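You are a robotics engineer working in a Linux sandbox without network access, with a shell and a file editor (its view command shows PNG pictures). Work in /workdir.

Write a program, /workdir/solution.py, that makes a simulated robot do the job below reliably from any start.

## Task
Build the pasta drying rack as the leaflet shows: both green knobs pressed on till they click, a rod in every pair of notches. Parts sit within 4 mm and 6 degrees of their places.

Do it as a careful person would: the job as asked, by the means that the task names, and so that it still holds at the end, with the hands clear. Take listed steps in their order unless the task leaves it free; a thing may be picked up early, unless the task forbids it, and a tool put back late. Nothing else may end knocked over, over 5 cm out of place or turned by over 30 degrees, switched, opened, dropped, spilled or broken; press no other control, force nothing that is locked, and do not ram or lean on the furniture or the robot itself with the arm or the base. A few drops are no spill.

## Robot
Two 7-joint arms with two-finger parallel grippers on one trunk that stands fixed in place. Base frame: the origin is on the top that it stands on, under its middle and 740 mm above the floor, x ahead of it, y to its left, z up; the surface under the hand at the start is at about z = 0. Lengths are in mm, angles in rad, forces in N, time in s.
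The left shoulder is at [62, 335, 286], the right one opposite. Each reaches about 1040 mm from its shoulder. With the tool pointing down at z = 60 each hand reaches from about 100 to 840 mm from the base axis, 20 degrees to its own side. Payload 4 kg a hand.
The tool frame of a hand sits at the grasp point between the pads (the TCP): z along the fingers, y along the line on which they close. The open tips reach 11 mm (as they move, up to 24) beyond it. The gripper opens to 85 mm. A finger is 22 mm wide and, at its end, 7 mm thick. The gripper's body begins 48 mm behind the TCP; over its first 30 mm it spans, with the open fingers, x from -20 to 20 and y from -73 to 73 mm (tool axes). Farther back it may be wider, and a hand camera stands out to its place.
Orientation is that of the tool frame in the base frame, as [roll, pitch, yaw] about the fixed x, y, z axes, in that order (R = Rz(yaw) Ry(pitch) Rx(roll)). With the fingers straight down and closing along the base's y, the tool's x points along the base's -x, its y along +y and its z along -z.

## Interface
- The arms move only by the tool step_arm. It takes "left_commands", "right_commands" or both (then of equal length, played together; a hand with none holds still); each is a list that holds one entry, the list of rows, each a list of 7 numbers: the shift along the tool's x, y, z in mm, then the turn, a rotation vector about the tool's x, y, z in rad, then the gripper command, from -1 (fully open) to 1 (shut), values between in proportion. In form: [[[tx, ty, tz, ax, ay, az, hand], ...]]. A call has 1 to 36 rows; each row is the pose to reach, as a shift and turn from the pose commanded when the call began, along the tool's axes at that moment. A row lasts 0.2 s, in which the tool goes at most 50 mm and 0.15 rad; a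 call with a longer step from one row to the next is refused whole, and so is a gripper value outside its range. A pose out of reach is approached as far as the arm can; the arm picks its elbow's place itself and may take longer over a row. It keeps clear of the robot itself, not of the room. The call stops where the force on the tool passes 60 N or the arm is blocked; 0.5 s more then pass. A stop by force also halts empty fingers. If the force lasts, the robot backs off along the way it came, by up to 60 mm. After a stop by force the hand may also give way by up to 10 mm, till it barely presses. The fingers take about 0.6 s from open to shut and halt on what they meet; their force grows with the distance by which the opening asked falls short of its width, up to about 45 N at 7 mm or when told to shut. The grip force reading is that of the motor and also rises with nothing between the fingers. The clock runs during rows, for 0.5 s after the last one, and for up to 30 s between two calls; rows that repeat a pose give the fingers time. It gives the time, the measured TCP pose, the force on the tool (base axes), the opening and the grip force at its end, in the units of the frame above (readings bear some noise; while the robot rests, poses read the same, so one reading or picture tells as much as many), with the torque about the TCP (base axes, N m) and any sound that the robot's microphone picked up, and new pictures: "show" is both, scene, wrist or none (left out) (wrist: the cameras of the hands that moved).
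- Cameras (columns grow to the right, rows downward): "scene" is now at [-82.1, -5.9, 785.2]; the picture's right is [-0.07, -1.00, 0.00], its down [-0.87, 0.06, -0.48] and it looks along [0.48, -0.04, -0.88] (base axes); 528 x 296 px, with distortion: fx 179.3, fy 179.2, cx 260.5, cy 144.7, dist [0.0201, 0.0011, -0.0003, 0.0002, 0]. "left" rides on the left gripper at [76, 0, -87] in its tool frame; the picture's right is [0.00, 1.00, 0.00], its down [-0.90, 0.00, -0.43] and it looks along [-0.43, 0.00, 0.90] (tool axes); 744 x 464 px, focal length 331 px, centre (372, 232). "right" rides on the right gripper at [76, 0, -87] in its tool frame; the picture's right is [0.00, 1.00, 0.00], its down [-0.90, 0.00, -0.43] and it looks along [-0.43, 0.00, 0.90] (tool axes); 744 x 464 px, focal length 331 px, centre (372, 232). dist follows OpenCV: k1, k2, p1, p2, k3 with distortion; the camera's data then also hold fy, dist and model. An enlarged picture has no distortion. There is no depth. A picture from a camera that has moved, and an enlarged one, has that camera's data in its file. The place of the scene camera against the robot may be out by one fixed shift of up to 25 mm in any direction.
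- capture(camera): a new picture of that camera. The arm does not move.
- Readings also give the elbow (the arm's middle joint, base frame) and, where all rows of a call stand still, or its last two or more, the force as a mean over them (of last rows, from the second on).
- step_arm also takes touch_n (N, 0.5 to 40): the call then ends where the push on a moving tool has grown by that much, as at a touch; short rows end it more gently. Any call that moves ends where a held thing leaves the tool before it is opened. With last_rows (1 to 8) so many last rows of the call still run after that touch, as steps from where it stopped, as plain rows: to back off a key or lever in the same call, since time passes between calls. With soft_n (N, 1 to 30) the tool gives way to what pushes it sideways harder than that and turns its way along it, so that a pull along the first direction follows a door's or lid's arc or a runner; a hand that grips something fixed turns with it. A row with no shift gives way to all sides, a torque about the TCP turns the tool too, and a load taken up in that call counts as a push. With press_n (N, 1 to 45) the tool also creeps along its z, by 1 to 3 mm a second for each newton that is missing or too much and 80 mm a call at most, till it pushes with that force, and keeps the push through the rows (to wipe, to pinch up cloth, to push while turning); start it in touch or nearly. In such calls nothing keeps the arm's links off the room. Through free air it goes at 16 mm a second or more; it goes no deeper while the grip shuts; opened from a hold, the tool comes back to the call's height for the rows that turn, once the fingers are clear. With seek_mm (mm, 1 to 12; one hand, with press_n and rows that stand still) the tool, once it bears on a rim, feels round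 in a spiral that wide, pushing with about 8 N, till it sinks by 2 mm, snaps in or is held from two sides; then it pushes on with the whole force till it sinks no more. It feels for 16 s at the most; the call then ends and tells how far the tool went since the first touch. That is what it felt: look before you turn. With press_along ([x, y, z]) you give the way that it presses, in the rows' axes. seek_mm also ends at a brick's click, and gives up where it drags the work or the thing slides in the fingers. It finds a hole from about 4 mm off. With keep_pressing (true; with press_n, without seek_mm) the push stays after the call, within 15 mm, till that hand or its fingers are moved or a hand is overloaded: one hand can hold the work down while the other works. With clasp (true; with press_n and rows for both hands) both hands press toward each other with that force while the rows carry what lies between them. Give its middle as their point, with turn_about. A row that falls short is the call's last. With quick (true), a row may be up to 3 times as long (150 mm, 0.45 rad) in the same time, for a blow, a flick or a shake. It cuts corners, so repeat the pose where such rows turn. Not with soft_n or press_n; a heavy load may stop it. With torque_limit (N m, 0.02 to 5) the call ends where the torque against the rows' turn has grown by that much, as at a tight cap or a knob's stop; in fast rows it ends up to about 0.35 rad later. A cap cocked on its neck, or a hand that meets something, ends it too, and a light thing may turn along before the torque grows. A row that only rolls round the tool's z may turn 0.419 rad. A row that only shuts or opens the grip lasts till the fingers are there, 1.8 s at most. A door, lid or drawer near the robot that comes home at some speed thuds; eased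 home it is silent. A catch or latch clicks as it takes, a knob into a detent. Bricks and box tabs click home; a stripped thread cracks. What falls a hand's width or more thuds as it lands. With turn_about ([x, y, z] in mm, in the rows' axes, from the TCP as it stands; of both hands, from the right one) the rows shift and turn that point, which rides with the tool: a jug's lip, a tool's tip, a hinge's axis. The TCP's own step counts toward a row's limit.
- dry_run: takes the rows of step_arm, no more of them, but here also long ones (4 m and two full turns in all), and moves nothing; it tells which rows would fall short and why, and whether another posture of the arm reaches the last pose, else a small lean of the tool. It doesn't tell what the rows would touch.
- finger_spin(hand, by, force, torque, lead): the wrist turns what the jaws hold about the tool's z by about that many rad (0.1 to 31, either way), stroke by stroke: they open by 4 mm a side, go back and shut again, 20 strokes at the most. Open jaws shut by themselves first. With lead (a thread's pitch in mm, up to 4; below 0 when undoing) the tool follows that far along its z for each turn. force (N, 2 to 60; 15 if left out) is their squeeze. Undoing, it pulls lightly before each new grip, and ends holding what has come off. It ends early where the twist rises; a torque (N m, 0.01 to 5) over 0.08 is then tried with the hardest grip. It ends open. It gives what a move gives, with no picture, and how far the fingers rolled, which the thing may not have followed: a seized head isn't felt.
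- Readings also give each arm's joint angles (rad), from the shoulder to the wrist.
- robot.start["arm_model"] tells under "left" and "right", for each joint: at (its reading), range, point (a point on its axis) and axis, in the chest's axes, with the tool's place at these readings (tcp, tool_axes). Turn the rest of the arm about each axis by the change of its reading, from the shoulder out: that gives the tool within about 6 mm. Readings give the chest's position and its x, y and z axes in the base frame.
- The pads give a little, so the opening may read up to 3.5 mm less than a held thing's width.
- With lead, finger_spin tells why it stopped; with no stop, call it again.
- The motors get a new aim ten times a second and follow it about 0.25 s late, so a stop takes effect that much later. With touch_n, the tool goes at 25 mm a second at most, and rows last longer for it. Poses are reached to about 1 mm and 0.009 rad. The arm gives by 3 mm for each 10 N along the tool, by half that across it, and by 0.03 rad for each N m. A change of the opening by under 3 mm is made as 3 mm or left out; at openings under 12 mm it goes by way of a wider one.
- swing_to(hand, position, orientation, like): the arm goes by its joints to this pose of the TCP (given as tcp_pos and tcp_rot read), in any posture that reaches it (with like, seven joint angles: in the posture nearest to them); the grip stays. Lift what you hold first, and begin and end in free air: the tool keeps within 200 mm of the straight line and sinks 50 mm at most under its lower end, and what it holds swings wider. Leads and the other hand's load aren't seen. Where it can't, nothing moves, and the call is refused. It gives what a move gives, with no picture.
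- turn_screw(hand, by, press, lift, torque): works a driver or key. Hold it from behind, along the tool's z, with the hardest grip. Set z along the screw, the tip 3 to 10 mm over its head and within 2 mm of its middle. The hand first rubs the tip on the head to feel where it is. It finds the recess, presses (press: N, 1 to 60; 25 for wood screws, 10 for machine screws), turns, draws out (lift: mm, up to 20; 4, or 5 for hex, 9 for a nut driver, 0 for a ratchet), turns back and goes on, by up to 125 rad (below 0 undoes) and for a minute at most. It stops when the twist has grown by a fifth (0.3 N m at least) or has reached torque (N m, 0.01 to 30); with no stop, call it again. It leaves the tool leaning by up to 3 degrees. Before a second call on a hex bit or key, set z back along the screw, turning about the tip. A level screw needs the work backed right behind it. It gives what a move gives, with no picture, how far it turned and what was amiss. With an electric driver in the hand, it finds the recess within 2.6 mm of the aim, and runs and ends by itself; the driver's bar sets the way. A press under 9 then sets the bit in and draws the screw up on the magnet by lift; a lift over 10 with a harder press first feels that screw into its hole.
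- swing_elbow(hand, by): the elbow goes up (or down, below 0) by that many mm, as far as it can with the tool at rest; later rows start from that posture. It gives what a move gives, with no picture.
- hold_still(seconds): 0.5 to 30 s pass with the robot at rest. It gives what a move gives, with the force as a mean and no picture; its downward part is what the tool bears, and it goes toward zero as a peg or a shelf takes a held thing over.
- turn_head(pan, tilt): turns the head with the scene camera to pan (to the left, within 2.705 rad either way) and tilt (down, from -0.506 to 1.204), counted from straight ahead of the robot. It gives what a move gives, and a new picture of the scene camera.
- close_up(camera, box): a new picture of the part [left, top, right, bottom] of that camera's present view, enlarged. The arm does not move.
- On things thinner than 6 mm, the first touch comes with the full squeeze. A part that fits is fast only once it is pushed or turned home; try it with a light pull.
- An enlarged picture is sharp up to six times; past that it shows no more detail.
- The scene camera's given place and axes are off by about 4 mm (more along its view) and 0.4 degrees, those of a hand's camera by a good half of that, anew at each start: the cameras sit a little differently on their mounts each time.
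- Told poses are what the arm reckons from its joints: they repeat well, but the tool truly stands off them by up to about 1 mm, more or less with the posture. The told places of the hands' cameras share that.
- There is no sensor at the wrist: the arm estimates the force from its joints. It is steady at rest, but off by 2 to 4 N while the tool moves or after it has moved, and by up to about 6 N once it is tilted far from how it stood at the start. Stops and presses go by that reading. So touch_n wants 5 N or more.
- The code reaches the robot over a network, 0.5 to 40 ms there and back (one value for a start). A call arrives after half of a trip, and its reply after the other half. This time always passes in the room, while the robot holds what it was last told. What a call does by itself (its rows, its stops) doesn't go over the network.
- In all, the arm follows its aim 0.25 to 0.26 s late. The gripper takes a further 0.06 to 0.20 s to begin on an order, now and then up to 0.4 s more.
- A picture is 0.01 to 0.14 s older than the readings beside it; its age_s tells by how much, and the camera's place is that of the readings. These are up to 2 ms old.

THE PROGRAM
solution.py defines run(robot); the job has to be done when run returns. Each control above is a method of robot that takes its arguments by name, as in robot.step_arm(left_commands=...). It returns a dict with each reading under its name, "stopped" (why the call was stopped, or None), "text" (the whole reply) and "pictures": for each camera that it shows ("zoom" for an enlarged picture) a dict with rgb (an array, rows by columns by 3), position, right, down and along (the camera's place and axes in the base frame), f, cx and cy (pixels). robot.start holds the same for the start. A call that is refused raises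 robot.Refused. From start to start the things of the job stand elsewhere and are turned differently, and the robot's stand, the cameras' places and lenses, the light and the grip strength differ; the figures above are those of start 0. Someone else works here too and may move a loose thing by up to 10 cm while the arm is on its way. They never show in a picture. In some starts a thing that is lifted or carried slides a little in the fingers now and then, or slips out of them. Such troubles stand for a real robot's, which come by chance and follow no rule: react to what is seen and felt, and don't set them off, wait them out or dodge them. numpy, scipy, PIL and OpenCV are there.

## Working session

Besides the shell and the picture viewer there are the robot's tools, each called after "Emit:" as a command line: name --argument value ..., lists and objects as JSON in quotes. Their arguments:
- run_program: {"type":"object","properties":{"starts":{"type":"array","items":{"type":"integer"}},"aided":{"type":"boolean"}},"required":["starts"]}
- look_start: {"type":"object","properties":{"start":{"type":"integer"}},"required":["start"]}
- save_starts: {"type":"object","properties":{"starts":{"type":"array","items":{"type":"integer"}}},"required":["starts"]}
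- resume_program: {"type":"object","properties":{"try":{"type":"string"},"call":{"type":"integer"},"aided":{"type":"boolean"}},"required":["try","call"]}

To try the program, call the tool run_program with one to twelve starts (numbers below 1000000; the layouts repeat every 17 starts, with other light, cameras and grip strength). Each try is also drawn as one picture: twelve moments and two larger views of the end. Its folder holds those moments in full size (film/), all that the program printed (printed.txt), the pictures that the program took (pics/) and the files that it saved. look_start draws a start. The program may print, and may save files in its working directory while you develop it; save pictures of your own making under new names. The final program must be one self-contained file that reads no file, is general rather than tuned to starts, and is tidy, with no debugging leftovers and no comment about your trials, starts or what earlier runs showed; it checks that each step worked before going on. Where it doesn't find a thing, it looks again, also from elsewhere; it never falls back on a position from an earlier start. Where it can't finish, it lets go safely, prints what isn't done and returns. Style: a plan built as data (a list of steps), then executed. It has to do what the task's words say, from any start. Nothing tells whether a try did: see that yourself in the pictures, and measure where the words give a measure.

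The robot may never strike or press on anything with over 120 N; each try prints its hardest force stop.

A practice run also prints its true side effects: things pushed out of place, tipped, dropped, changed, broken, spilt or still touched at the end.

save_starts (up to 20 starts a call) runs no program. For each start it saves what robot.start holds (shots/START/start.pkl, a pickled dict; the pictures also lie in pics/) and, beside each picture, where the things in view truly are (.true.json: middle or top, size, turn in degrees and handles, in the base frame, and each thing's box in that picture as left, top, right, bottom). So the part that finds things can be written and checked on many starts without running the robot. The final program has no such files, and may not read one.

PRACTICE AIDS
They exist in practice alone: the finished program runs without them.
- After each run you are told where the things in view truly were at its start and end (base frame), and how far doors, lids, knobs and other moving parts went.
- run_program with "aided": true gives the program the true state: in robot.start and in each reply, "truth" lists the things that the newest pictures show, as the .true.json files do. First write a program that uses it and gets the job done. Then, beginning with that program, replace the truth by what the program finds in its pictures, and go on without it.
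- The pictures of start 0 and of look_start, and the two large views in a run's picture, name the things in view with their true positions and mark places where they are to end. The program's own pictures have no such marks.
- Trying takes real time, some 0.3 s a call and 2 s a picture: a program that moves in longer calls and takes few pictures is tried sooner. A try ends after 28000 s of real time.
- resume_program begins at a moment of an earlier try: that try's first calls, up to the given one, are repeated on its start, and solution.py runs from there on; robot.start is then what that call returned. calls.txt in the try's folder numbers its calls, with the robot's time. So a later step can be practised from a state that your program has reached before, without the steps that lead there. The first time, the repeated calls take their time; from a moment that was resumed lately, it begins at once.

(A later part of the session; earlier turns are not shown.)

```bash
cd /workdir && cat src/j_builder.py | head -420
```

```text
# ----------------------------------------------------------------------------
# Choosing how to take a part and where to put it
# ----------------------------------------------------------------------------

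HOVER = 95.0


def displaced(tool, offset):
    """The tool pose moved level toward its camera's side, aside and up."""
    aside = unit(tool[:3, 1] * [1, 1, 0])
    return shift(*np.dot(offset, [np.cross(Z, aside), aside, Z])) @ tool


def way_in(tool, kind, aside):
    """The tool's path to a grasp: a look from aside, the way in along the fingers, and the lift."""
    inward = [tool @ shift(z=-back) for back in np.linspace(HOVER, 0, 5)]
    return [tool @ shift(0, aside, -HOVER - 10), *inward, shift(z=max(HANDLING[kind].entry + 12, 35)) @ tool]


@dataclass
class Choice:
    """A way to take a thing: the tool's path, the posture at its start, and the rest if it is only to be set down."""
    cost: float
    hand: Hand
    thing: Thing
    grasp: Grasp
    path: np.ndarray = None
    joints: np.ndarray = None
    rest: tuple = None


class Planner(Workshop):
    """Finds grasps and places that the hands can reach without touching anything."""

    def __init__(self, robot):
        super().__init__(robot)
        self.setbacks = 0

    def cheapest(self, cost):
        """The index of the least cost. After setbacks chance has a say, so that the same thing isn't tried again."""
        cost = cost + self.setbacks * self.random.uniform(0, 1, len(cost))
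        return int(cost.argmin()), float(cost.min())

    def way_to_take(self, hand, thing, grasp):
        """The best way for this hand to take the thing by this grasp."""
        tools = [thing.pose @ twin @ grasp.tool for twin in HANDLING[thing.kind].symmetries]
        paths = np.array([way_in(tool, thing.kind, aside) for tool in tools for aside in (-50, 50)
                          if tool[2, 2] < -0.5 and abs(tool[2, 1]) < 0.2])
        if not len(paths):
            return Choice(np.inf, hand, thing, grasp)
        cost, joints = self.rate(hand, paths, grasp.opening, [thing], min(thing.bottom, BOARD_TOP))
        best, least = self.cheapest(cost)
        return Choice(least + grasp.cost, hand, thing, grasp, paths[best], joints[best])

    def way_to_fit(self, hand, step, part, grasp, grip):
        """The best way to bring a part, so gripped, to its seat: cost, the part's turn there, path and first posture."""
        handling, goal = HANDLING[step.kind], step.goal(self.built)
        ways = [(rank, twin, [far, handling.near_look, (0, 0, handling.entry), (0, 0, 0)])
                for rank, far in enumerate(handling.far_looks) for twin in handling.symmetries if twin[2, 2] > 0]
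        paths = np.array([[displaced(goal @ twin @ inverse(grip), offset) for offset in offsets] for _, twin, offsets in ways])
        cost, joints = self.rate(hand, paths, grasp.release, [part], 0)
        room = clearance(carried(paths[:, 0] @ grip, part_spheres(part.shape)), self.obstacles(part), self.stands)
        best, least = self.cheapest(np.where(room > 3, cost + 2 * ramp(-room, -20, 0) + [way[0] for way in ways], np.inf))
        return least, ways[best][1], paths[best], joints[best]

    def free_spots(self, near):
        """Places of bare table, away from everything, the best first."""
        bare = cv2.erode(cv2.blur(Overview(self.views, TABLE_AREA).slice("table", 0), (5, 5)), np.ones((25, 25)))
        spots = np.array([(x, y, 20.0, 0.0) for x in range(120, 500, 35) for y in range(-630, 631, 35)])
        columns, rows = ((spots[:, :2] - TABLE_AREA[0]) / CELL).astype(int).T
        room = clearance(spots[:, None], self.things, self.stands)
        worth = 250 * bare[rows, columns] + 3 * np.minimum(room, 110) - 0.25 * np.linalg.norm(spots[:, :2] - near[:2], axis=1)
        worth[(room < 45) | (bare[rows, columns] < -0.3)] = -np.inf
        chosen = []
        while len(chosen) < 16 and np.isfinite(worth.max()):
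            chosen.append(spots[worth.argmax(), :2])
            worth[np.linalg.norm(spots[:, :2] - chosen[-1], axis=1) < 60] = -np.inf
        return chosen

    def way_to_set_down(self, hand, part, grasp, grip, rest, spots):
        """The best way to set a part, so gripped, down to rest: cost, its pose there and the posture above."""
        turn, next_grasp = rest
        twin = min(HANDLING[part.kind].symmetries, key=lambda twin: np.round((turn @ twin @ inverse(grip))[2, 2], 4))
        tool = turn @ twin @ inverse(grip)
        if tool[2, 2] > -0.55 or abs(tool[2, 1]) > 0.25 or not spots:
            return np.inf, None, None
        places = np.array([Rest(part.kind, turn).placed(*spot, 0, k * np.pi / 6) for spot in spots for k in range(12)])
        raised = max(1.5 - lowest(carried(places[:1] @ twin @ inverse(grip), hand_spheres(grasp.width)))[0], 0)
        tools = shift(z=raised) @ places @ twin @ inverse(grip)
        cost, joints = self.rate(hand, np.stack([shift(z=60) @ tools, tools, tools @ shift(z=-60)], axis=1), grasp.release, [part], -5)
        onward = np.array([way_in(place @ next_grasp.tool, part.kind, 0) for place in places])
        cost += np.min([self.rate(taker, onward, next_grasp.opening, [part], -5)[0] for taker in self.hands], axis=0)
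        free = clearance(carried(places, part_spheres(part.shape)), self.obstacles(part), self.stands) > 35
        best, least = self.cheapest(np.where(free & (raised < 8), cost, np.inf) + np.linspace(0, 2, len(cost)))
        return least, shift(z=raised) @ places[best] @ twin, joints[best]

    def choose(self, step, things):
        """The best way to take one of the things to its seat or, if there is none, to a better place on the table."""
        handling, choices = HANDLING[step.kind], []
        takes = [self.way_to_take(*way) for way in itertools.product(self.hands, things, handling.grasps)]
        takes = sorted((choice for choice in takes if np.isfinite(choice.cost)), key=lambda choice: choice.cost)
        for hand, grasp in itertools.product(self.hands, (grasp for grasp in handling.grasps if grasp.final)):
            for choice in [choice for choice in takes if choice.hand is hand and choice.grasp is grasp][:1]:
                cost = self.way_to_fit(hand, step, choice.thing, grasp, inverse(grasp.tool))[0]
                choices += [replace(choice, cost=choice.cost + cost)] * int(np.isfinite(cost))
        spots = self.free_spots(takes[0].thing.middle) if takes and not choices else []
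        for rest in handling.rests:
            for choice in takes if not choices else ():
                cost = self.way_to_set_down(choice.hand, choice.thing, choice.grasp, inverse(choice.grasp.tool), rest, spots)[0]
                choices += [replace(choice, cost=choice.cost + cost, rest=rest)] * int(np.isfinite(cost))
        if not choices:
            raise Trouble(f"no {step.kind} can be taken")
        DEBUG('choice', min(choices, key=lambda choice: choice.cost))
        return min(choices, key=lambda choice: choice.cost)


# ----------------------------------------------------------------------------
# Picking up, turning over and putting in place
# ----------------------------------------------------------------------------

NUDGES = [(0, 0), (0, 0), (0, 0), (1, 0), (-1, 0), (0, 1), (0, -1)]
MATE_SLACK = {"base": [3, 3, 0.4, 0.001, 0.001, 0.02], "post": [0.7, 0.7, 0.7, 0.02, 0.02, 0.03],
              "arm": [3, 3, 0.7, 0.015, 0.02, 0.04]}


class Builder(Planner):
    """Carries out steps of the plan."""

    def __init__(self, robot):
        super().__init__(robot)
        self.clicked = set()

    def is_done(self, step):
        if step.name not in self.built:
            self.clicked.discard(step.name)
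        return step.name in (self.clicked if step.clicks else self.built)

    def examine(self, choice):
        """Looks at a thing from the two places above it and corrects its pose."""
        hand, thing, views = choice.hand, choice.thing, []
        self.park(self.other(hand))
        hand.opening = choice.grasp.opening
        for k in (0, 1):
            self.travel(hand, choice.path[k], None if k else choice.joints, list(choice.path[k + 1:]))
            views += self.look(hand, *([] if thing.is_long else [thing.middle]), margin=30)
        starts = [(1.0, thing)]
        for rest in (rest for rest in RESTS if rest.kind == thing.kind):
            turned = (Thing(thing.kind, rest.placed(*thing.middle[:2], thing.bottom, thing.heading + h)) for h in rest.headings)
            starts += [(rest.odds, start) for start in turned if start.is_lying == thing.is_lying]
        results = []
        for odds, start in starts:
            result = fit_resting(start, views, self.around(thing), span=18)
            results.append((odds * result.evidence, result))
            if result.good and result.support > 0.93:
                break
        result = max(results, key=lambda item: item[0])[1]
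        DEBUG('fit', 'examine ' + thing.kind, result, thing, views, self.around(thing))
        if not result.good:
            raise Trouble(f"the {thing.kind} isn't where it was")
        thing.pose = result.pose

    def approach(self, step, things):
        """Chooses one of the things and brings a hand over it."""
        if not things:
            raise Trouble(f"no {step.kind} is seen")
        for _ in range(3):
            choice = self.choose(step, things)
            self.examine(choice)
            again = self.way_to_take(choice.hand, choice.thing, choice.grasp)
            if np.isfinite(again.cost):
                self.travel(choice.hand, again.path[1], again.joints, list(again.path[2:]))
                return replace(again, rest=choice.rest)
        raise Trouble(f"the {step.kind} can't be reached")

    def seize(self, choice):
        """Goes down to the thing, shuts the fingers on it and sees how it sits in them."""
        hand, part, tool = choice.hand, choice.thing, choice.path[-2]
        hand.move(tool @ shift(z=-42), speed=25)
        if hand.go(tool, touch_n=9):
            if gap(hand.pose, tool)[0] > 5:
                raise Trouble("the fingers met something")
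            hand.go(shift(z=1.5) @ hand.aim)
        hand.set_opening(0)
        hand.held, hand.grasp = part, choice.grasp
        hand.grip = shift(*(inverse(hand.pose) @ tool)[:3, 3] * [1, 0, 1]) @ inverse(choice.grasp.tool)
        try:
            if not -4 < hand.width - choice.grasp.width < 3:
                raise Trouble(f"the {part.kind} wasn't caught")
            self.measure_grip(hand, self.look(hand, *([] if part.is_long else [part.middle])))
        except Trouble:
            self.let_go(hand)
            raise

    def check_hold(self, hand):
        """Raises if the part has left the fingers."""
        if hand.held and hand.width < 4:
            self.things.remove(hand.held)
            hand.held = None
            raise Trouble("the part has slipped out")

    def measure_grip(self, hand, views):
        """Corrects where the part sits in the fingers: it may have slid or swivelled between the pads."""
        self.check_hold(hand)
        part, tool = hand.held, views[0].tool
        part.pose, pads = tool @ hand.grip, tool @ shift(z=12)
        roll = 0.004 if part.is_long else 0.03
        swivels = [spin(Y, angle) for angle in (0, -0.13, 0.13, -0.28, 0.28, -0.45, 0.45)]
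        swivels += [] if part.is_long else [spin(X, -0.15), spin(X, 0.15)]
        fits = [fit_sliding(part, views, [3, 0.7, 3, roll, 0.04, 0.006], 5, frame=pads, span=12)]
        for drop, swivel in itertools.product((0, 12), swivels):
            if strongest(fits).good and strongest(fits).support > 0.88:
                break
            start = Thing(part.kind, shift(z=-drop) @ pads @ swivel @ inverse(pads) @ part.pose)
            fits.append(fit_sliding(start, views, [6, 0.7, 6, roll, 0.08, 0.006], 9, frame=pads, span=60))
        result = strongest(fits)
        DEBUG('fit', f'held {part.kind} ({len(fits)})', result, part, views, [], tool)
        if not result.good:
            raise Trouble(f"the {part.kind} isn't seen in the fingers")
        part.pose, hand.grip = result.pose, inverse(tool) @ result.pose
        for view in views:
            view.load = [Thing(part.kind, part.pose)]

    def measure_mates(self, step, views):
        for mate in (self.built[name] for name in step.mates):
            result = fit(mate.shape, mate.pose, views, MATE_SLACK[mate.kind], 6, self.around(mate), mate.pose)
            DEBUG('fit', 'mate ' + mate.kind, result, mate, views, self.around(mate))
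            if result.good:
                mate.pose = result.pose
            elif result.length > 20:
                raise Trouble(f"the {mate.kind} isn't where it was")

    def sight(self, hand, step):
        """Brings the part over its seat, seeing both on the way. Returns its pose in the seat, or None if it has slid."""
        handling, grip, views = HANDLING[step.kind], hand.grip, []
        cost, twin, path, joints = self.way_to_fit(hand, step, hand.held, hand.grasp, grip)
        if not np.isfinite(cost):
            raise Trouble("the seat can't be reached with this grip")
        for k in (0, 1):
            spot = path[k] @ grip @ inverse(hand.grip)
            self.travel(hand, spot, None if k else joints, list(path[k + 1:]))
            mouth = min(step.mouths(self.built), key=lambda point: np.linalg.norm(point - apply(spot, (60, 0, 40))))
            seen = self.look(hand, [mouth, mouth - 10 * Z], apply(hand.pose @ hand.grip, handling.marks), margin=18)
            self.measure_grip(hand, seen)
            views += seen
            distance, angle = gap(grip, hand.grip)
            if distance > 10 or angle > 0.1:
                return None
        self.measure_mates(step, views)
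        return step.goal(self.built) @ twin

    def align(self, hand, place):
        """Brings the held part to a pose, correcting the tool's position till the readings agree."""
        hand.move(place @ inverse(hand.grip), speed=20, rest=1)
        for _ in range(3):
            error = (place - hand.pose @ hand.grip)[:2, 3]
            if np.abs(error).max() < 0.55:
                break
            hand.move(shift(*error) @ hand.aim, rest=1)

    def insert(self, hand, step):
        """Lowers the held part onto its mates, looking and trying again till it is home."""
        handling = HANDLING[step.kind]
        for nudge in NUDGES:
            seat = self.sight(hand, step)
            if seat is None:
                continue
            seat = shift(*np.multiply(nudge, 0.8 * handling.play)) @ seat
            hand.move(shift(z=handling.near_look[2]) @ seat @ inverse(hand.grip), speed=25)
            self.align(hand, shift(z=handling.entry + 4) @ seat)
            above = hand.aim
            hand.go(shift(z=(handling.drop or -3) - handling.entry - 4) @ above, touch_n=handling.push)
            self.check_hold(hand)
            short = (hand.pose @ hand.grip - seat)[2, 3]
            DEBUG('insert', step, hand, seat, short)
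            if short < handling.drop + min(handling.entry / 2, 6):
                return
            hand.move(shift(z=8) @ above, speed=12)
        raise Trouble(f"the {step.kind} doesn't go in")

    def press_home(self, hand, step):
        """Presses down, harder each time, till a click is heard."""
        for force in (18, 24, 32):
            if not hand.clicked:
                hand.press(force)
        if hand.clicked:
            self.clicked.add(step.name)

    def let_go(self, hand):
        """Opens the fingers and draws them back along themselves."""
        if hand.held:
            hand.held.pose, hand.held = hand.pose @ hand.grip, None
        hand.set_opening(hand.grasp.release)
        hand.move(hand.aim @ shift(z=-60), speed=15)

    def set_down(self, hand, rests):
        """Sets the held part down on the bare table, in the first of these ways that can be reached."""
        part, spots = hand.held, self.free_spots(hand.pose[:3, 3])
        self.park(self.other(hand))
        for rest in rests:
            cost, place, joints = self.way_to_set_down(hand, part, hand.grasp, hand.grip, rest, spots)
            if np.isfinite(cost):
                break
        else:
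            raise Trouble("there is no place to set the part down")
        self.travel(hand, shift(z=60) @ place @ inverse(hand.grip), joints, [place @ inverse(hand.grip)])
        with suppress(Trouble):
            self.measure_grip(hand, self.look(hand, apply(hand.pose @ hand.grip, HANDLING[part.kind].marks), margin=18))
        DEBUG('setdown', hand, place)
        if hand.held is None:
            raise Trouble("the part has slipped out")
        hand.go(shift(z=30) @ place @ inverse(hand.grip), speed=20)
        hand.go(shift(z=-34) @ hand.aim, touch_n=6)
        self.check_hold(hand)
        self.let_go(hand)
        part.pose = shift(z=-Thing(part.kind, place).bottom) @ place

    def confirm(self, hand, step, part):
        """Looks whether the part that was let go sits in its place; if it is off, it counts as loose."""
        hand.go(hand.aim @ shift(z=-25))
        self.built.pop(step.name, None)
        views = self.look(hand, *([] if part.is_long else [part.middle]), margin=20)
        if not self.inspect(step, part, views, self.around(part), 0.65):
            raise Trouble(f"{step.name} isn't seen in its place")

    def carry_out(self, step):
        """One go at a step. It may only leave a part lying better for the next go."""
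        for hand in self.hands:
            if hand.held:
                self.set_down(hand, HANDLING[hand.held.kind].rests)
        in_place = self.built.get(step.name)
        choice = self.approach(step, [in_place] if in_place else self.loose(step.kind))
        hand, part = choice.hand, choice.thing
        self.seize(choice)
        hand.clicked = False
        if not in_place:
            hand.move(choice.path[-1] @ inverse(choice.path[-2]) @ hand.aim, speed=14)
            if choice.rest:
                self.set_down(hand, [choice.rest])
                return
            self.insert(hand, step)
        if step.clicks:
            self.press_home(hand, step)
        self.let_go(hand)
        self.confirm(hand, step, part)

    def back_off(self):
        """After a setback: takes the hands away from whatever they are at, and sets down what they hold."""
        for hand in self.hands:
            hand.wait()
            hand.aim = hand.pose
            with suppress(Trouble):
                self.check_hold(hand)
            if hand.pose[2, 3] < 360:
                hand.go(shift(z=60) @ hand.aim if hand.held else hand.aim @ shift(z=-60), touch_n=15)
            if hand.held:
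                with suppress(Trouble):
                    self.set_down(hand, HANDLING[hand.held.kind].rests)
```

```bash
cd /workdir && cat src/a_geometry.py src/b_shapes.py src/c_kinematics.py
```

```text
import itertools
from contextlib import suppress
from dataclasses import dataclass, field, replace

import cv2
import numpy as np
from scipy.sparse.csgraph import dijkstra
from scipy.spatial import ConvexHull
from scipy.spatial.distance import cdist
from scipy.spatial.transform import Rotation

# ----------------------------------------------------------------------------
# Poses (4 x 4 matrices; mm and rad)
# ----------------------------------------------------------------------------

HANDS = ("left", "right")
X, Y, Z = np.eye(3)


def pose(position=(0, 0, 0), turn=(0, 0, 0)):
    """A pose from a position and a rotation vector or rotation matrix."""
    out = np.eye(4)
    turn = np.asarray(turn, float)
    out[:3, :3] = turn if turn.ndim == 2 else cv2.Rodrigues(turn)[0]
    out[:3, 3] = position
    return out


def shift(x=0.0, y=0.0, z=0.0):
    return pose((x, y, z))


def spin(axis, angle):
    return pose(turn=axis * angle)


def inverse(a):
    return pose(-a[:3, :3].T @ a[:3, 3], a[:3, :3].T)


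def apply(a, points):
    return np.asarray(points, float) @ a[:3, :3].T + a[:3, 3]


def turn_of(a):
    return Rotation.from_matrix(a[:3, :3]).as_rotvec()


def yaw_of(a):
    return float(np.arctan2(a[1, 0], a[0, 0]))


def gap(a, b):
    """The distance and the angle between two poses."""
    d = inverse(a) @ b
    return float(np.linalg.norm(d[:3, 3])), float(np.linalg.norm(turn_of(d)))


def blend(a, b, share):
    d = inverse(a) @ b
    return a @ pose(d[:3, 3] * share, turn_of(d) * share)


def unit(v):
    v = np.asarray(v, float)
    return v / np.maximum(np.linalg.norm(v, axis=-1, keepdims=True), 1e-9)


def wrap(angle):
    return (angle + np.pi) % (2 * np.pi) - np.pi


TOOL_DOWN = pose(turn=np.diag([-1.0, 1.0, -1.0]))


def tool_down(position, heading, lean=0.0):
    """The tool pointing down, its camera toward the heading, the fingers leaning toward the camera's side."""
    return shift(*position) @ spin(Z, heading + np.pi) @ TOOL_DOWN @ spin(Y, lean)


class Trouble(Exception):
    """Something did not go as planned."""
# ----------------------------------------------------------------------------
# The kit: sizes of the parts and their shapes
# ----------------------------------------------------------------------------

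SLAB_TOP, SOCKET_TOP, POST_SPAN = 22.0, 52.0, 105.0
SHOULDER, TENON_TOP, PIN_TOP = 200.0, 225.5, 249.3
ARM_HEIGHT, NOTCH_FLOOR, BAR_HEIGHT, KNOB_HEIGHT = 26.0, 16.0, 12.0, 26.0
NOTCHES = (-110.0, -75.0, -40.0, 40.0, 75.0, 110.0)
ROD_RADIUS, BOARD_TOP = 6.0, 8.0
KNOB_TILT = 1.42  # of a knob that lies on its side


def corners_of(low, high):
    return np.array(list(itertools.product(*zip(low, high))), float)


def box_distance(points, low, high):
    x, y, z = (np.abs(points - (low + high) / 2) - (high - low) / 2).T
    outside = np.sqrt(np.maximum(x, 0) ** 2 + np.maximum(y, 0) ** 2 + np.maximum(z, 0) ** 2)
    return outside + np.minimum(np.maximum(np.maximum(x, y), z), 0)


class Shape:
    """A thing in its own frame: convex pieces, and the sharp edges by which it is recognised."""

    def __init__(self, colour=None):
        self.colour = colour
        self.hulls = []
        self.planes = []
        self.boxes = np.zeros((0, 2, 3))
        self.edges = np.zeros((0, 2, 3))
        self.rounds = []
        self.parts = [self]

    def joined(self, other):
        """A shape of two materials."""
        both = Shape()
        both.parts, both.boxes = [self, other], np.r_[self.boxes, other.boxes]
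        both.hulls, both.planes = self.hulls + other.hulls, self.planes + other.planes
        return both

    def piece(self, vertices):
        vertices = np.asarray(vertices, float)
        self.hulls.append(vertices)
        self.planes.append(np.unique(np.round(ConvexHull(vertices).equations, 4), axis=0))
        self.boxes = np.r_[self.boxes, [[vertices.min(axis=0), vertices.max(axis=0)]]]
        return self

    def loop(self, points):
        points = np.asarray(points, float)
        self.edges = np.r_[self.edges, np.stack([points, np.roll(points, -1, axis=0)], axis=1)]
        return self

    def line(self, start, end):
        self.edges = np.r_[self.edges, [[start, end]]]
        return self

    def block(self, low, high, edges=True):
        corners = corners_of(low, high)
        for i, j in itertools.combinations(range(8), 2):
            if edges and i ^ j in (1, 2, 4):
                self.line(corners[i], corners[j])
        return self.piece(corners)

    def square(self, x, z, side, y=0.0):
        return self.loop([(x + a * side / 2, y + b * side / 2, z) for a, b in ((1, 1), (-1, 1), (-1, -1), (1, -1))])

    def circle(self, x, z, radius):
        return self.loop(self._rings([(radius, z)], 16) + [x, 0, 0])

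    def lathe(self, profile, frame=np.eye(4)):
        """A convex piece turned about the frame's z, from (radius, height) pairs."""
        self.rounds.append(apply(frame, self._rings(profile, 48)))
        return self.piece(apply(frame, self._rings(profile, 20)))

    def slab(self, low, high, radius):
        """A block with rounded edges, of whose outline only the upper edges count: its sides lie in shadow."""
        bulge = radius * unit([v for v in itertools.product((-1, -0.41, 0, 0.41, 1), repeat=3) if np.abs(v).max() == 1])
        surface = (corners_of(np.add(low, radius), np.subtract(high, radius))[:, None] + bulge).reshape(-1, 3)
        self.rounds.append(surface[surface[:, 2] > high[2] - 1.01 * radius])
        self.piece(corners_of(low, high))
        self.planes[-1] = np.array([[*n, 0.15 - (surface @ n).max()] for n in unit(
            [v for v in itertools.product((-1, 0, 1), repeat=3) if any(v)])])
        return self

    @staticmethod
    def _rings(profile, count):
        angles = np.arange(count) * 2 * np.pi / count
        return np.array([(r * np.cos(a), r * np.sin(a), z) for r, z in profile for a in angles])

    @property
    def bounds(self):
        return self.boxes[:, 0].min(axis=0), self.boxes[:, 1].max(axis=0)

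    def blocks(self, starts, end, grow=0.0):
        """Whether the segments from the starts to the end pass through the shape, grown by that much."""
        hit = np.zeros(len(starts), bool)
        for planes in self.planes:
            near = starts @ planes[:, :3].T + planes[:, 3] - grow
            far = planes[:, :3] @ end + planes[:, 3] - grow
            with np.errstate(divide="ignore", invalid="ignore"):
                share = near / (near - far)
            enter = np.where(near > 0, np.where(far < 0, share, 2.0), 0.0).max(axis=1)
            leave = np.where((near <= 0) & (far > 0), share, 1.0).min(axis=1)
            hit |= enter < leave
        return hit

    def distance(self, points):
        """The signed distance from the points to the boxes round the pieces."""
        distance = box_distance(points, *self.bounds)
        near = np.flatnonzero(distance < 90)
        if len(self.boxes) > 1 and len(near):
            distance[near] = np.min([box_distance(points[near], *box) for box in self.boxes], axis=0)
        return distance


def base_shape():
    sockets = Shape("brass")
    for x in (-POST_SPAN, POST_SPAN):
        for side in (-1, 1):
            sockets.block((x + side * 12.7, -16, SLAB_TOP), (x + side * 16, 16, SOCKET_TOP), edges=False)
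            sockets.block((x - 16, side * 12.7, SLAB_TOP), (x + 16, side * 16, SOCKET_TOP), edges=False)
            for other in (-1, 1):
                sockets.line((x + side * 16, other * 16, SLAB_TOP), (x + side * 16, other * 16, SOCKET_TOP))
        for z, side in ((SOCKET_TOP, 32.1), (SOCKET_TOP, 25.6), (SLAB_TOP, 32.1)):
            sockets.square(x, z, side)
    return Shape("marble").slab((-135, -65, 0), (135, 65, SLAB_TOP), 2.5).joined(sockets)


def post_shape():
    wood = Shape("walnut").block((-12, -12, 1.5), (12, 12, SHOULDER)).block((-6, -6, SHOULDER), (6, 6, TENON_TOP - 1.5))
    for half, z, narrow_z in ((12, 1.5, 0), (6, TENON_TOP - 1.5, TENON_TOP)):
        wood.piece(np.r_[corners_of((-half, -half, z), (half, half, z)),
                         corners_of((1.5 - half, 1.5 - half, narrow_z), (half - 1.5, half - 1.5, narrow_z))])
        wood.square(0, narrow_z, 2 * half - 3)
    pin = Shape("brass").lathe([(4, TENON_TOP), (4, PIN_TOP - 0.8), (3.2, PIN_TOP)])
    return wood.joined(pin.circle(0, PIN_TOP - 0.8, 4).circle(0, PIN_TOP, 3.2))


def arm_shape():
    shape = Shape("walnut").block((-128, -11, 0), (128, 11, NOTCH_FLOOR), edges=False)
    profile = [(-128, 0), (-128, ARM_HEIGHT)]
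    for x in NOTCHES:
        flank = [(7.9, ARM_HEIGHT), (6.4, ARM_HEIGHT - 2.2), (6.4, NOTCH_FLOOR)]
        profile += [(x - dx, z) for dx, z in flank] + [(x + dx, z) for dx, z in flank[::-1]]
    profile += [(128, ARM_HEIGHT), (128, 0)]
    for y in (-11, 11):
        shape.loop([(x, y, z) for x, z in profile])
    for x, z in profile:
        if z != ARM_HEIGHT - 2.2:
            shape.line((x, -11, z), (x, 11, z))
    for tooth in [profile[:5]] + [profile[k:k + 6] for k in range(5, 35, 6)] + [profile[-5:]]:
        shape.piece([(x, y, z) for x, z in tooth for y in (-11, 11)])
    return shape.square(0, ARM_HEIGHT, 13.2).square(0, 0, 13.2)


def bar_shape():
    shape = Shape("walnut").block((-120, -11, 0), (120, 11, BAR_HEIGHT))
    for x, z in itertools.product((-POST_SPAN, POST_SPAN), (0, BAR_HEIGHT)):
        shape.circle(x, z, 4.75)
    return shape


def knob_shape():
    head = [(8.5 + 4 * np.cos(a), middle + side * 4 * np.sin(a))
            for middle, side in ((17, -1), (KNOB_HEIGHT - 4, 1)) for a in np.linspace(0, np.pi / 2, 5)]
    return Shape("green").lathe([(8.5, 0), (9, 0.5), (9, 13)]).lathe(head).circle(0, 0, 4.3)


def rod_shape():
    return Shape("beech").lathe([(5, -135), (ROD_RADIUS, -134), (ROD_RADIUS, 134), (5, 135)], spin(Y, np.pi / 2))


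def fingertip(width):
    """How far the finger tips reach beyond the TCP at this opening."""
    return 24.0 + 57.15 * (np.sqrt(1 - (width / 114.3 - 0.103) ** 2) - 0.9947)


def gripper_shape(width):
    """The fingers and the palm in the tool frame, as far as they can hide things from the camera."""
    shape, half, tip = Shape(), width / 2, fingertip(width)
    for side in (-1, 1):
        outlines = [
            (11, [(half, tip), (half + 7, tip), (half + 7, tip - 38), (half, tip - 38)]),
            (8, [(half + 7, tip - 6), (half + 14, tip - 6), (half + 14, tip - 46), (half + 7, tip - 46)]),
            (15, [(half + 8, tip - 40), (half + 32, tip - 43), (73, -72), (45, -85)]),
            (20, [(half, tip - 39), (half + 14, tip - 44), (22, -85), (6, -85)]),
        ]
        for depth, outline in outlines:
            shape.piece([(x, side * y, z) for y, z in outline for x in (-depth, depth)])
    return shape.block((-20, -24, -90), (20, 24, -48), edges=False)


SHAPES = {"base": base_shape(), "post": post_shape(), "arm": arm_shape(), "bar": bar_shape(),
          "knob": knob_shape(), "rod": rod_shape(),
          "leaflet": Shape("marble").block((-210, 0, -2), (210, 305, 0)),
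          "holder": Shape().block((-19, -19, 0), (19, 19, 18)),
          "unseen": Shape().block((170, -1000, 0), (1000, 1000, 275)),
          "wall": Shape().block((690, -1500, 0), (1500, 1500, 1500))}


@dataclass(eq=False)
class Thing:
    """A thing and where it is believed to be."""
    kind: str
    pose: np.ndarray

    @property
    def shape(self):
        return SHAPES[self.kind]

    @property
    def middle(self):
        return apply(self.pose, np.mean(self.shape.bounds, axis=0))

    @property
    def axis(self):
        """The direction of its greatest length."""
        return self.pose[:3, np.ptp(self.shape.bounds, axis=0).argmax()]

    @property
    def is_long(self):
        return np.ptp(self.shape.bounds, axis=0).max() > 100

    @property
    def is_lying(self):
        return self.is_long and abs(self.axis[2]) < 0.7

    @property
    def heading(self):
        return float(np.arctan2(self.axis[1], self.axis[0]))

    @property
    def bottom(self):
        return apply(self.pose, np.concatenate(self.shape.hulls))[:, 2].min()
# ----------------------------------------------------------------------------
# Arm kinematics
# ----------------------------------------------------------------------------

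UPPER_ARM, FOREARM, WRIST_TO_TCP = 420.8, 314.4, 309.5


class Kinematics:
    """Forward and inverse kinematics of one arm, for many postures at once."""

    def __init__(self, model, chest):
        self.at = np.array(model["at"], float)
        self.low, self.high = np.array(model["range"], float).T
        self.points = apply(chest, model["point"])
        self.axes = unit(np.array(model["axis"]) @ chest[:3, :3].T)
        tool_axes = Rotation.from_matrix(np.array(model["tool_axes"]).T).as_matrix()
        self.tool = chest @ pose(model["tcp"], tool_axes)
        self.cross = np.array([np.cross(np.eye(3), axis) for axis in self.axes])
        _, points, axes = self.forward(np.zeros((1, 7)))
        self.shoulder = np.r_[points[0, 0, :2], points[0, 1, 2]]
        self.sign = np.sign(axes[0].sum(axis=1))

    def forward(self, joints):
        """The tool poses and each joint's point and axis."""
        count = len(joints)
        turn, move = np.tile(np.eye(3), (count, 1, 1)), np.zeros((count, 3))
        points, axes = np.empty((count, 7, 3)), np.empty((count, 7, 3))
        for j, cross in enumerate(self.cross):
            points[:, j] = turn @ self.points[j] + move
            axes[:, j] = turn @ self.axes[j]
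            angle = (joints[:, j] - self.at[j])[:, None, None]
            turn = turn @ (np.eye(3) + np.sin(angle) * cross + (1 - np.cos(angle)) * (cross @ cross))
            move = points[:, j] - turn @ self.points[j]
        tools = np.tile(np.eye(4), (count, 1, 1))
        tools[:, :3, :3] = turn @ self.tool[:3, :3]
        tools[:, :3, 3] = turn @ self.tool[:3, 3] + move
        return tools, points, axes

    def polish(self, targets, joints, rounds=6):
        """The nearest postures that reach the targets, and whether they do."""
        joints = np.array(joints, float)
        for index in range(rounds + 1):
            tools, points, axes = self.forward(joints)
            twist = Rotation.from_matrix(targets[:, :3, :3] @ tools[:, :3, :3].transpose(0, 2, 1))
            error = np.c_[(targets[:, :3, 3] - tools[:, :3, 3]) / 300, twist.as_rotvec()]
            if index == rounds:
                return joints, np.linalg.norm(error, axis=1) < 0.003
            jac = np.concatenate([np.cross(axes, tools[:, None, :3, 3] - points) / 300, axes], axis=2)
            step = jac @ np.linalg.solve(jac.transpose(0, 2, 1) @ jac + 3e-4 * np.eye(6), error[..., None])
            joints += np.clip(step[..., 0], -0.35, 0.35)

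    def guess(self, targets, swivel):
        """Elbow-up postures of the idealised arm, the elbow swung by swivel about the shoulder-wrist line."""
        reach = targets[:, :3, 3] - WRIST_TO_TCP * targets[:, :3, 2] - self.shoulder
        length = np.linalg.norm(reach, axis=1, keepdims=True)
        along = reach / length
        up = unit(Z - along * along[:, 2:])
        swivel = np.reshape(swivel, (-1, 1))
        out = np.cos(swivel) * up + np.sin(swivel) * np.cross(along, up)
        cosine = np.clip((UPPER_ARM**2 + length**2 - FOREARM**2) / (2 * UPPER_ARM * length), -1, 0.9999)
        upper = cosine * along + np.sqrt(1 - cosine**2) * out
        fore = unit(reach - UPPER_ARM * upper)
        hinge = unit(np.cross(upper, fore))
        first = Rotation.from_matrix(np.stack([np.cross(hinge, upper), hinge, upper], axis=2))
        second = np.stack([np.cross(hinge, fore), hinge, fore], axis=1)
        last = second @ targets[:, :3, :3] @ np.diag([-1.0, -1.0, 1.0])
        bend = np.arccos(np.clip((upper * fore).sum(axis=1), -1, 1))
        return np.c_[self._ball(first.as_matrix(), True), bend, self._ball(last, False)] * self.sign

    @staticmethod
    def _ball(turn, untwisted_link):
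        """z-y-z angles of a shoulder or wrist, on the branch that keeps the arm's links untwisted."""
        angles = np.c_[np.arctan2(turn[:, 1, 2], turn[:, 0, 2]), np.arccos(np.clip(turn[:, 2, 2], -1, 1)),
                       np.arctan2(turn[:, 2, 1], -turn[:, 2, 0])]
        flip = np.abs(angles[:, 2 if untwisted_link else 0]) > 2.2
        angles[flip] = angles[flip] * [1, -1, 1] + [np.pi, 0, np.pi]
        return wrap(angles)

    def slack(self, joints):
        """How far each posture is from its nearest joint limit or from the stretched arm."""
        room = np.minimum(joints - self.low, self.high - joints)
        room[:, 3] = np.minimum(room[:, 3] * 1.5, joints[:, 3] - 0.35)
        return room.min(axis=1)

    def solve(self, targets, swivel):
        """Postures for the targets, and their slack (negative where there is none)."""
        joints, reached = self.polish(targets, self.guess(targets, swivel), rounds=4)
        return joints, np.where(reached, self.slack(joints), -1.0)
```

```bash
cd /workdir && cat src/f_hand.py src/g_motion.py src/z_run.py
```

```text
# ----------------------------------------------------------------------------
# One arm with its gripper and camera
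# ----------------------------------------------------------------------------

FULL_OPENING = 85.0
GIVE = 0.3  # mm that the arm yields for each newton


class Hand:
    """Moves one arm in base-frame poses and takes pictures with its camera."""

    def __init__(self, robot, name, readings):
        self.robot, self.name, self.readings = robot, name, readings
        chest = pose(readings["chest position"], np.array(readings["chest axes"], float).T)
        self.arm = Kinematics(readings["arm_model"][name], chest)
        self.side = np.sign(self.arm.shoulder[1])
        self.aim = self.pose
        self.opening = min(self.width, FULL_OPENING)
        self.camera = Camera(table_tint(readings["pictures"][name]["rgb"]))
        self.held, self.grasp, self.grip = None, None, None
        self.clicked = False

    @property
    def pose(self):
        turn = Rotation.from_euler("xyz", self.readings[self.name + "_tcp_rot"]).as_matrix()
        return pose(self.readings[self.name + "_tcp_pos"], turn)

    @property
    def joints(self):
        return np.array(self.readings[self.name + "_joint angles"], float)

    @property
    def width(self):
        return float(self.readings[self.name + "_width"])

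    @property
    def force(self):
        return np.array(self.readings[self.name + "_force"], float)

    def note(self, reply, aim=None):
        """Keeps the readings of a reply; returns why the call stopped, if it did."""
        self.readings.update({key: value for key, value in reply.items() if key != "pictures"})
        self.clicked |= any(line.startswith("heard") and ("snap" in line or "click" in line) for line in reply["text"].splitlines())
        DEBUG('reply', self, reply)
        if aim is not None:
            distance, angle = gap(aim, self.pose)
            self.aim = self.pose if reply["stopped"] or distance > 2.5 or angle > 0.02 else aim
        return reply["stopped"]

    def is_at(self, target):
        distance, angle = gap(target, self.pose)
        return distance < 4 and angle < 0.03

    def row(self, target):
        change = inverse(self.aim) @ target
        return [*change[:3, 3].tolist(), *turn_of(change).tolist(), 1 - 2 * self.opening / FULL_OPENING]

    def play(self, rows, aim, **options):
        return self.note(self.robot.step_arm(**{self.name + "_commands": [rows]}, **options), aim)

    def follow(self, poses, **options):
        """Moves through the poses, a row for each; returns why it stopped, if it did."""
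        poses = list(poses)
        while poses:
            rows, last = [], self.aim
            while poses and len(rows) < 34 and gap(self.aim, last)[1] < 2.6:
                distance, angle = gap(last, poses[0])
                share = 1 / max(distance / 48, angle / 0.145, 1)
                last = poses.pop(0) if share == 1 else blend(last, poses[0], share)
                rows.append(self.row(last))
            stopped = self.play(rows, last, **options)
            if stopped or not self.is_at(last):
                return stopped
        return None

    def go(self, target, speed=40.0, rest=0, **options):
        """A straight move, at speed mm a row; returns why it stopped, if it did."""
        distance, angle = gap(self.aim, target)
        count = int(max(distance / speed, angle / 0.12)) + 1
        return self.follow([blend(self.aim, target, k / count) for k in range(1, count + 1)] + [target] * rest, **options)

    def move(self, target, speed=40.0, rest=0):
        """A straight move that has to get there."""
        for _ in range(2):
            if self.go(target, speed, rest):
                break
            if self.is_at(target):
                return
        raise Trouble("a move fell short")

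    def swing(self, target, joints):
        """A move by the joints, into the posture nearest to the given one."""
        angles = Rotation.from_matrix(target[:3, :3]).as_euler("xyz")
        try:
            reply = self.robot.swing_to(hand=self.name, position=target[:3, 3].tolist(),
                                        orientation=angles.tolist(), like=joints.tolist())
        except self.robot.Refused as refusal:
            raise Trouble("the arm found no way") from refusal
        if self.note(reply, target):
            raise Trouble("a move was stopped")

    def can_reach(self, targets):
        """The posture in which the arm, going on from its present one, reaches the last target; None if it can't."""
        joints = self.joints[None]
        for target in targets:
            joints, reached = self.arm.polish(target[None], joints, rounds=8)
            if not reached[0] or self.arm.slack(joints)[0] < 0.05:
                return None
        return joints[0]

    def set_opening(self, opening):
        self.opening = opening
        return self.go(self.aim, rest=2)

    def press(self, force):
        """Creeps down till it pushes with this force, then eases off."""
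        self.play([self.row(self.aim)] * 8, None, press_n=force, press_along=(-self.aim[2, :3]).tolist())
        self.aim = self.pose
        self.go(shift(z=GIVE * max(self.force[2] - 4, 0)) @ self.aim)
        self.aim = self.pose

    def wait(self, seconds=0.5):
        self.note(self.robot.hold_still(seconds=seconds))

    def look(self):
        """A picture taken at rest."""
        self.wait()
        return View(self.robot.capture(camera=self.name)["pictures"][self.name], self.width, self.camera)

    def zoom(self, view, points, margin=8.0):
        """An enlarged picture of these points, with a margin in mm; None if they are out of the picture."""
        points = np.atleast_2d(points)
        pixels = view.project(points)
        if not view.inside(pixels.mean(axis=0), -10):
            return None
        pad = margin * view.focal / view.depth(points).min()
        share = np.clip(((np.ptp(pixels, axis=0) + 2 * pad) / view.size).max(), 1 / 5, 0.8)
        half = view.size * share / 2
        centre = np.clip((pixels.min(axis=0) + pixels.max(axis=0)) / 2, half, view.size - half)
        box = np.r_[centre - half, centre + half]
        zoomed = View(self.robot.close_up(camera=self.name, box=box.tolist())["pictures"]["zoom"], self.width, self.camera)
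        zoomed.table = view.table + [0, 0, exposure_step(view, zoomed, box)]
        return zoomed
# ----------------------------------------------------------------------------
# Moving without touching anything
# ----------------------------------------------------------------------------

TRAVEL_MARGIN = 25.0
SWIVELS = np.array([0.0, -0.45, 0.45])
TRUNK = np.r_[np.linspace((0, 0, 0, 48), (0, 0, 180, 48), 7), np.linspace((-15, 0, 220, 48), (-82, 0, 785, 70), 10)]


def hand_spheres(width):
    """Spheres (x, y, z, radius) round the fingers, the gripper, its camera and the wrist, in the tool frame."""
    half, tip = width / 2, fingertip(width)
    finger = np.concatenate(
        [np.linspace((x, half + 3.5, tip - 3.5, 3.5), (x, half + 3.5, tip - 35, 3.5), 5) for x in (-7.5, 0, 7.5)]
        + [np.linspace((x, half + 9.5, tip - 11, 5), (x, half + 9.5, tip - 41, 5), 4) for x in (-3.5, 3.5)]
        + [np.linspace((x, half + 20, tip - 51, 14), (x, 58, -76, 16), 4) for x in (-4, 4)]
        + [[(x, half + y, tip, 0) for x in (-11, 11) for y in (0, 7)], [(0, 14, -68, 21), (0, 34, -78, 22)]])
    body = np.concatenate([np.linspace((0, 0, -110, 42), (0, 0, -275, 48), 6), [(0, 0, -WRIST_TO_TCP, 60)],
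                           [(-40, 0, -96, 21), (-40, 0, -112, 21), (58, 0, -104, 19), (76, 0, -99, 20), (88, 0, -101, 20)],
                           np.linspace((56, -28, -151, 26), (56, 28, -151, 26), 3)])
    return np.r_[finger, finger * [1, -1, 1, 1], body]


def part_spheres(shape):
    """Spheres along the longest axis of a part."""
    low, high = shape.bounds
    half = (high - low) / 2
    radius = np.linalg.norm(np.sort(half)[:2])
    along = np.eye(3)[half.argmax()] * max(half.max() - 0.6 * radius, 0)
    count = int(half.max() / 7) + 1
    return np.c_[np.linspace(low + half - along, low + half + along, count), np.full(count, radius)]


def carried(tools, spheres):
    """The spheres, given in the tool frame, at each of the tool poses."""
    centres = spheres[:, :3] @ tools[:, :3, :3].transpose(0, 2, 1) + tools[:, None, :3, 3]
    return np.concatenate([centres, np.broadcast_to(spheres[:, 3:], (*centres.shape[:2], 1))], axis=2)


def link_spheres(points):
    """Spheres round the upper arm and the forearm, from each posture's joint points."""
    shoulder, elbow, wrist = (np.c_[points[:, j], np.full(len(points), r)] for j, r in ((1, 60), (3, 58), (5, 50)))
    return np.stack([*np.linspace(shoulder, elbow, 7)[2:], *np.linspace(elbow, wrist, 6)[1:-1]], axis=1)


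def stand_spheres(hand):
    """Spheres round the fixed stand of an arm and its shoulder."""
    x, y, z = hand.arm.shoulder
    return np.r_[np.linspace((x, y, 0, 54), (x, y, z - 90, 54), 7), [(x, y, z - 15, 82), (x, y, z + 50, 75)]]


def clearance(spheres, things, balls=None):
    """For each set of spheres, its least distance from the things and from other spheres."""
    centres = spheres[..., :3].reshape(-1, 3)
    least = np.full(len(centres), np.inf)
    for thing in things:
        least = np.minimum(least, thing.shape.distance(apply(inverse(thing.pose), centres)))
    if balls is not None:
        least = np.minimum(least, (cdist(centres, balls[:, :3]) - balls[:, 3]).min(axis=1))
    return (least.reshape(spheres.shape[:-1]) - spheres[..., 3]).min(axis=-1)


def lowest(spheres):
    return (spheres[..., 2] - spheres[..., 3]).min(axis=-1)


class Arms:
    """Both arms among the things on the table."""

    def __init__(self, robot):
        readings = dict(robot.start)
        self.hands = [Hand(robot, name, readings) for name in HANDS]
        self.things = [Thing("unseen", np.eye(4)), Thing("wall", np.eye(4))]
        self.stands = np.concatenate([TRUNK] + [stand_spheres(hand) for hand in self.hands])
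        self.random = np.random.default_rng(0)

    def other(self, hand):
        return self.hands[hand is self.hands[0]]

    def obstacles(self, *ignored):
        return [thing for thing in self.things if thing not in ignored]

    def load(self, hand):
        """Spheres round the hand and what it holds, in the tool frame."""
        spheres = hand_spheres(hand.width if hand.held else hand.opening)
        return np.r_[spheres, carried(hand.grip[None], part_spheres(hand.held.shape))[0]] if hand.held else spheres

    def room(self, hand, joints):
        """How far the arm and its load are, in each posture, from the table, the things and the rest of the robot."""
        other, things = self.other(hand), self.obstacles(hand.held)
        tools, points, _ = other.arm.forward(other.joints[None])
        rest = np.r_[link_spheres(points)[0], carried(tools, self.load(other)[-16:])[0], carried(tools, np.array([[0, 0, -40, 80]]))[0]]
        tools, points, _ = hand.arm.forward(joints)
        load, links = carried(tools, self.load(hand)), link_spheres(points)
        front, upper_arm = load[:, -36:, None], links[:, None, :3]
        own = np.linalg.norm((front - upper_arm)[..., :3], axis=3) - (front + upper_arm)[..., 3]
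        return np.min([clearance(load, things, np.r_[rest, self.stands]), lowest(load) - BOARD_TOP, own.min(axis=(1, 2)),
                       clearance(links, things, np.r_[rest, TRUNK, stand_spheres(other)])], axis=0)

    def postures(self, hand, paths):
        """For each short path of tool poses: the best posture at its start, and a cost (infinite without one)."""
        count, length = paths.shape[:2]
        paths, swivels = np.repeat(paths, len(SWIVELS), axis=0), np.tile(SWIVELS, count)
        first, slack = hand.arm.solve(paths[:, 0], swivels)
        joints = first.copy()
        for k in range(length):
            alive = np.flatnonzero(slack > 0.06)
            if len(alive):
                joints[alive], reached = hand.arm.polish(paths[alive, k], joints[alive], rounds=4)
                links = link_spheres(hand.arm.forward(joints[alive])[1])
                free = clearance(links, self.obstacles(hand.held), np.r_[TRUNK, stand_spheres(self.other(hand))]) > 20
                slack[alive] = np.where(reached & free, np.minimum(slack[alive], hand.arm.slack(joints[alive])), -1)
        cost = np.where(slack > 0.06, 8 * np.maximum(0.35 - slack, 0) + 1.5 * np.abs(swivels), np.inf).reshape(count, -1)
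        best = cost.argmin(axis=1)
        return first.reshape(count, -1, 7)[np.arange(count), best], cost.min(axis=1)

    def between(self, hand, start, end, speed, turn_speed):
        """Postures on the line between two postures, so many mm and rad of the tool apart at most."""
        tools = hand.arm.forward(np.linspace(start, end, 9))[0]
        steps = np.array([gap(a, b) for a, b in zip(tools, tools[1:])]) / [speed, turn_speed]
        return np.linspace(start, end, int(8 * steps.max()) + 2)

    def detours(self, hand, ends):
        """Free postures above the two ends and scattered round the way between them."""
        lifts = [(share, (0, 0, height)) for share in (0, 1) for height in (50, 110, 170, 230, 290, 350)]
        scattered = zip(self.random.uniform(-0.3, 1.3, 200).clip(0, 1), self.random.uniform((-170, -170, 0), (170, 170, 330), (200, 3)))
        shares, moves = (np.array(column) for column in zip(*lifts, *scattered))
        joints = ends[0] + shares[:, None] * (ends[1] - ends[0])
        tools = hand.arm.forward(joints)[0]
        tools[:, :3, 3] += moves
        tools[-100:, :3, :3] = Rotation.from_rotvec(self.random.normal(0, 0.2, (100, 3))).as_matrix() @ tools[-100:, :3, :3]
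        joints, reached = hand.arm.polish(tools, joints)
        joints = joints[reached & (hand.arm.slack(joints) > 0.08) & (tools[:, 2, 3] < 620)]
        return joints[self.room(hand, joints) > TRAVEL_MARGIN] if len(joints) else joints

    def route(self, hand, goal):
        """Postures that lead from the present one to the goal, clear of everything; None if none are found."""
        ends = np.array([hand.joints, goal])
        end_points, end_room = hand.arm.forward(ends)[0][:, :3, 3], self.room(hand, ends)
        allowed = np.minimum(0.7 * end_room, end_room - 3)

        def free(start, end):
            joints = self.between(hand, start, end, 15, 0.07)
            travelled = cdist(hand.arm.forward(joints)[0][:, :3, 3], end_points)
            wanted = np.minimum((allowed + 0.15 * np.maximum(travelled - 15, 0)).min(axis=1), TRAVEL_MARGIN)
            return (self.room(hand, joints) >= wanted).all()

        if free(*ends):
            return ends
        nodes = np.r_[ends, self.detours(hand, ends)]
        points = hand.arm.forward(nodes)[0][:, :3, 3]
        cost, cleared = cdist(points, points) / 200 + cdist(nodes, nodes) + 0.8, set()
        for _ in range(250):
            previous = dijkstra(cost, indices=1, return_predecessors=True)[1]
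            if previous[0] < 0:
                return None
            path = [0]
            while path[-1] != 1:
                path.append(previous[path[-1]])
            for a, b in zip(path, path[1:]):
                if (a, b) not in cleared and not free(nodes[a], nodes[b]):
                    cost[a, b] = cost[b, a] = 0
                    break
                cleared.add((a, b))
            else:
                return nodes[path]
        return None

    def travel(self, hand, target, joints=None, onward=()):
        """Takes the tool to the target through free air, into a posture from which it can reach the onward poses."""
        if joints is None:
            (joints,), (cost,) = self.postures(hand, np.array([[target, *onward]]))
            if not np.isfinite(cost):
                raise Trouble("a pose is out of reach")
        distance, angle = gap(hand.pose, target)
        near = distance < 260 and angle < 0.6 and hand.can_reach([target, *onward]) is not None
        route = self.route(hand, hand.can_reach([target]) if near else joints)
        if route is None:
            raise Trouble("there is no free way")
        DEBUG('route', hand, route)
        for leg, (start, end) in enumerate(zip(route, route[1:]), 2):
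            tools = hand.arm.forward(self.between(hand, start, end, 40, 0.125))[0]
            if leg == len(route):
                tools[-1] = target
            if hand.follow(tools[1:]):
                raise Trouble("a move was stopped")
            if not hand.is_at(tools[-1]):
                hand.swing(tools[-1], end)
        if hand.can_reach(onward or [target]) is None:
            hand.swing(target, joints)

    def park(self, hand):
        """Takes a hand out of the other one's way."""
        spot = tool_down((130, 670 * hand.side, 400), 0.6 * hand.side)
        if not hand.is_at(spot):
            self.travel(hand, spot)

    def rate(self, hand, paths, opening, ignored, floor):
        """For each path of tool poses: a cost (infinite if the hand would touch or not reach), and its first posture."""
        spheres = carried(paths.reshape(-1, 4, 4), hand_spheres(opening))
        room = clearance(spheres, self.obstacles(*ignored), self.stands).reshape(len(paths), -1).min(axis=1)
        height = lowest(spheres).reshape(len(paths), -1).min(axis=1)
        free = (room > 0.5) & (height > floor + 0.8)
        cost, joints = np.full(len(paths), np.inf), np.zeros((len(paths), 7))
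        if free.any():
            joints[free], cost[free] = self.postures(hand, paths[free])
        turning = 0.12 * np.abs(joints - hand.joints)[:, 4:].max(axis=1)
        return cost + 4 * ramp(-room, -14, 0) + 0.7 * (height < BOARD_TOP + 1) + turning, joints
# ----------------------------------------------------------------------------
# The job
# ----------------------------------------------------------------------------

MOST_GOES, MOST_SURVEYS = 8, 16


def work(builder):
    """Carries out the plan. Everything is surveyed at first, after each setback, and at the end as a check."""
    goes, tuned = dict.fromkeys((step.name for step in PLAN), 0), False
    for _ in range(MOST_SURVEYS):
        try:
            builder.survey()
            if not tuned:
                builder.tune_cameras()
                tuned = True
            if all(map(builder.is_done, PLAN)):
                return
            for step in itertools.filterfalse(builder.is_done, PLAN):
                while not builder.is_done(step):
                    if goes[step.name] == MOST_GOES:
                        return
                    goes[step.name] += 1
                    DEBUG('step', step, builder)
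                    builder.carry_out(step)
                builder.setbacks = 0
        except Trouble as trouble:
            print(f"Setback: {trouble}.")
            DEBUG('trouble', trouble, builder)
            builder.setbacks += 1
            builder.back_off()


def run(robot):
    builder = Builder(robot)
    work(builder)
    builder.back_off()
    for hand in builder.hands:
        with suppress(Trouble):
            builder.park(hand)
    left = [step.name for step in PLAN if not builder.is_done(step)]
    print("Not done: " + ", ".join(left) + "." if left else "The rack is built.")
```

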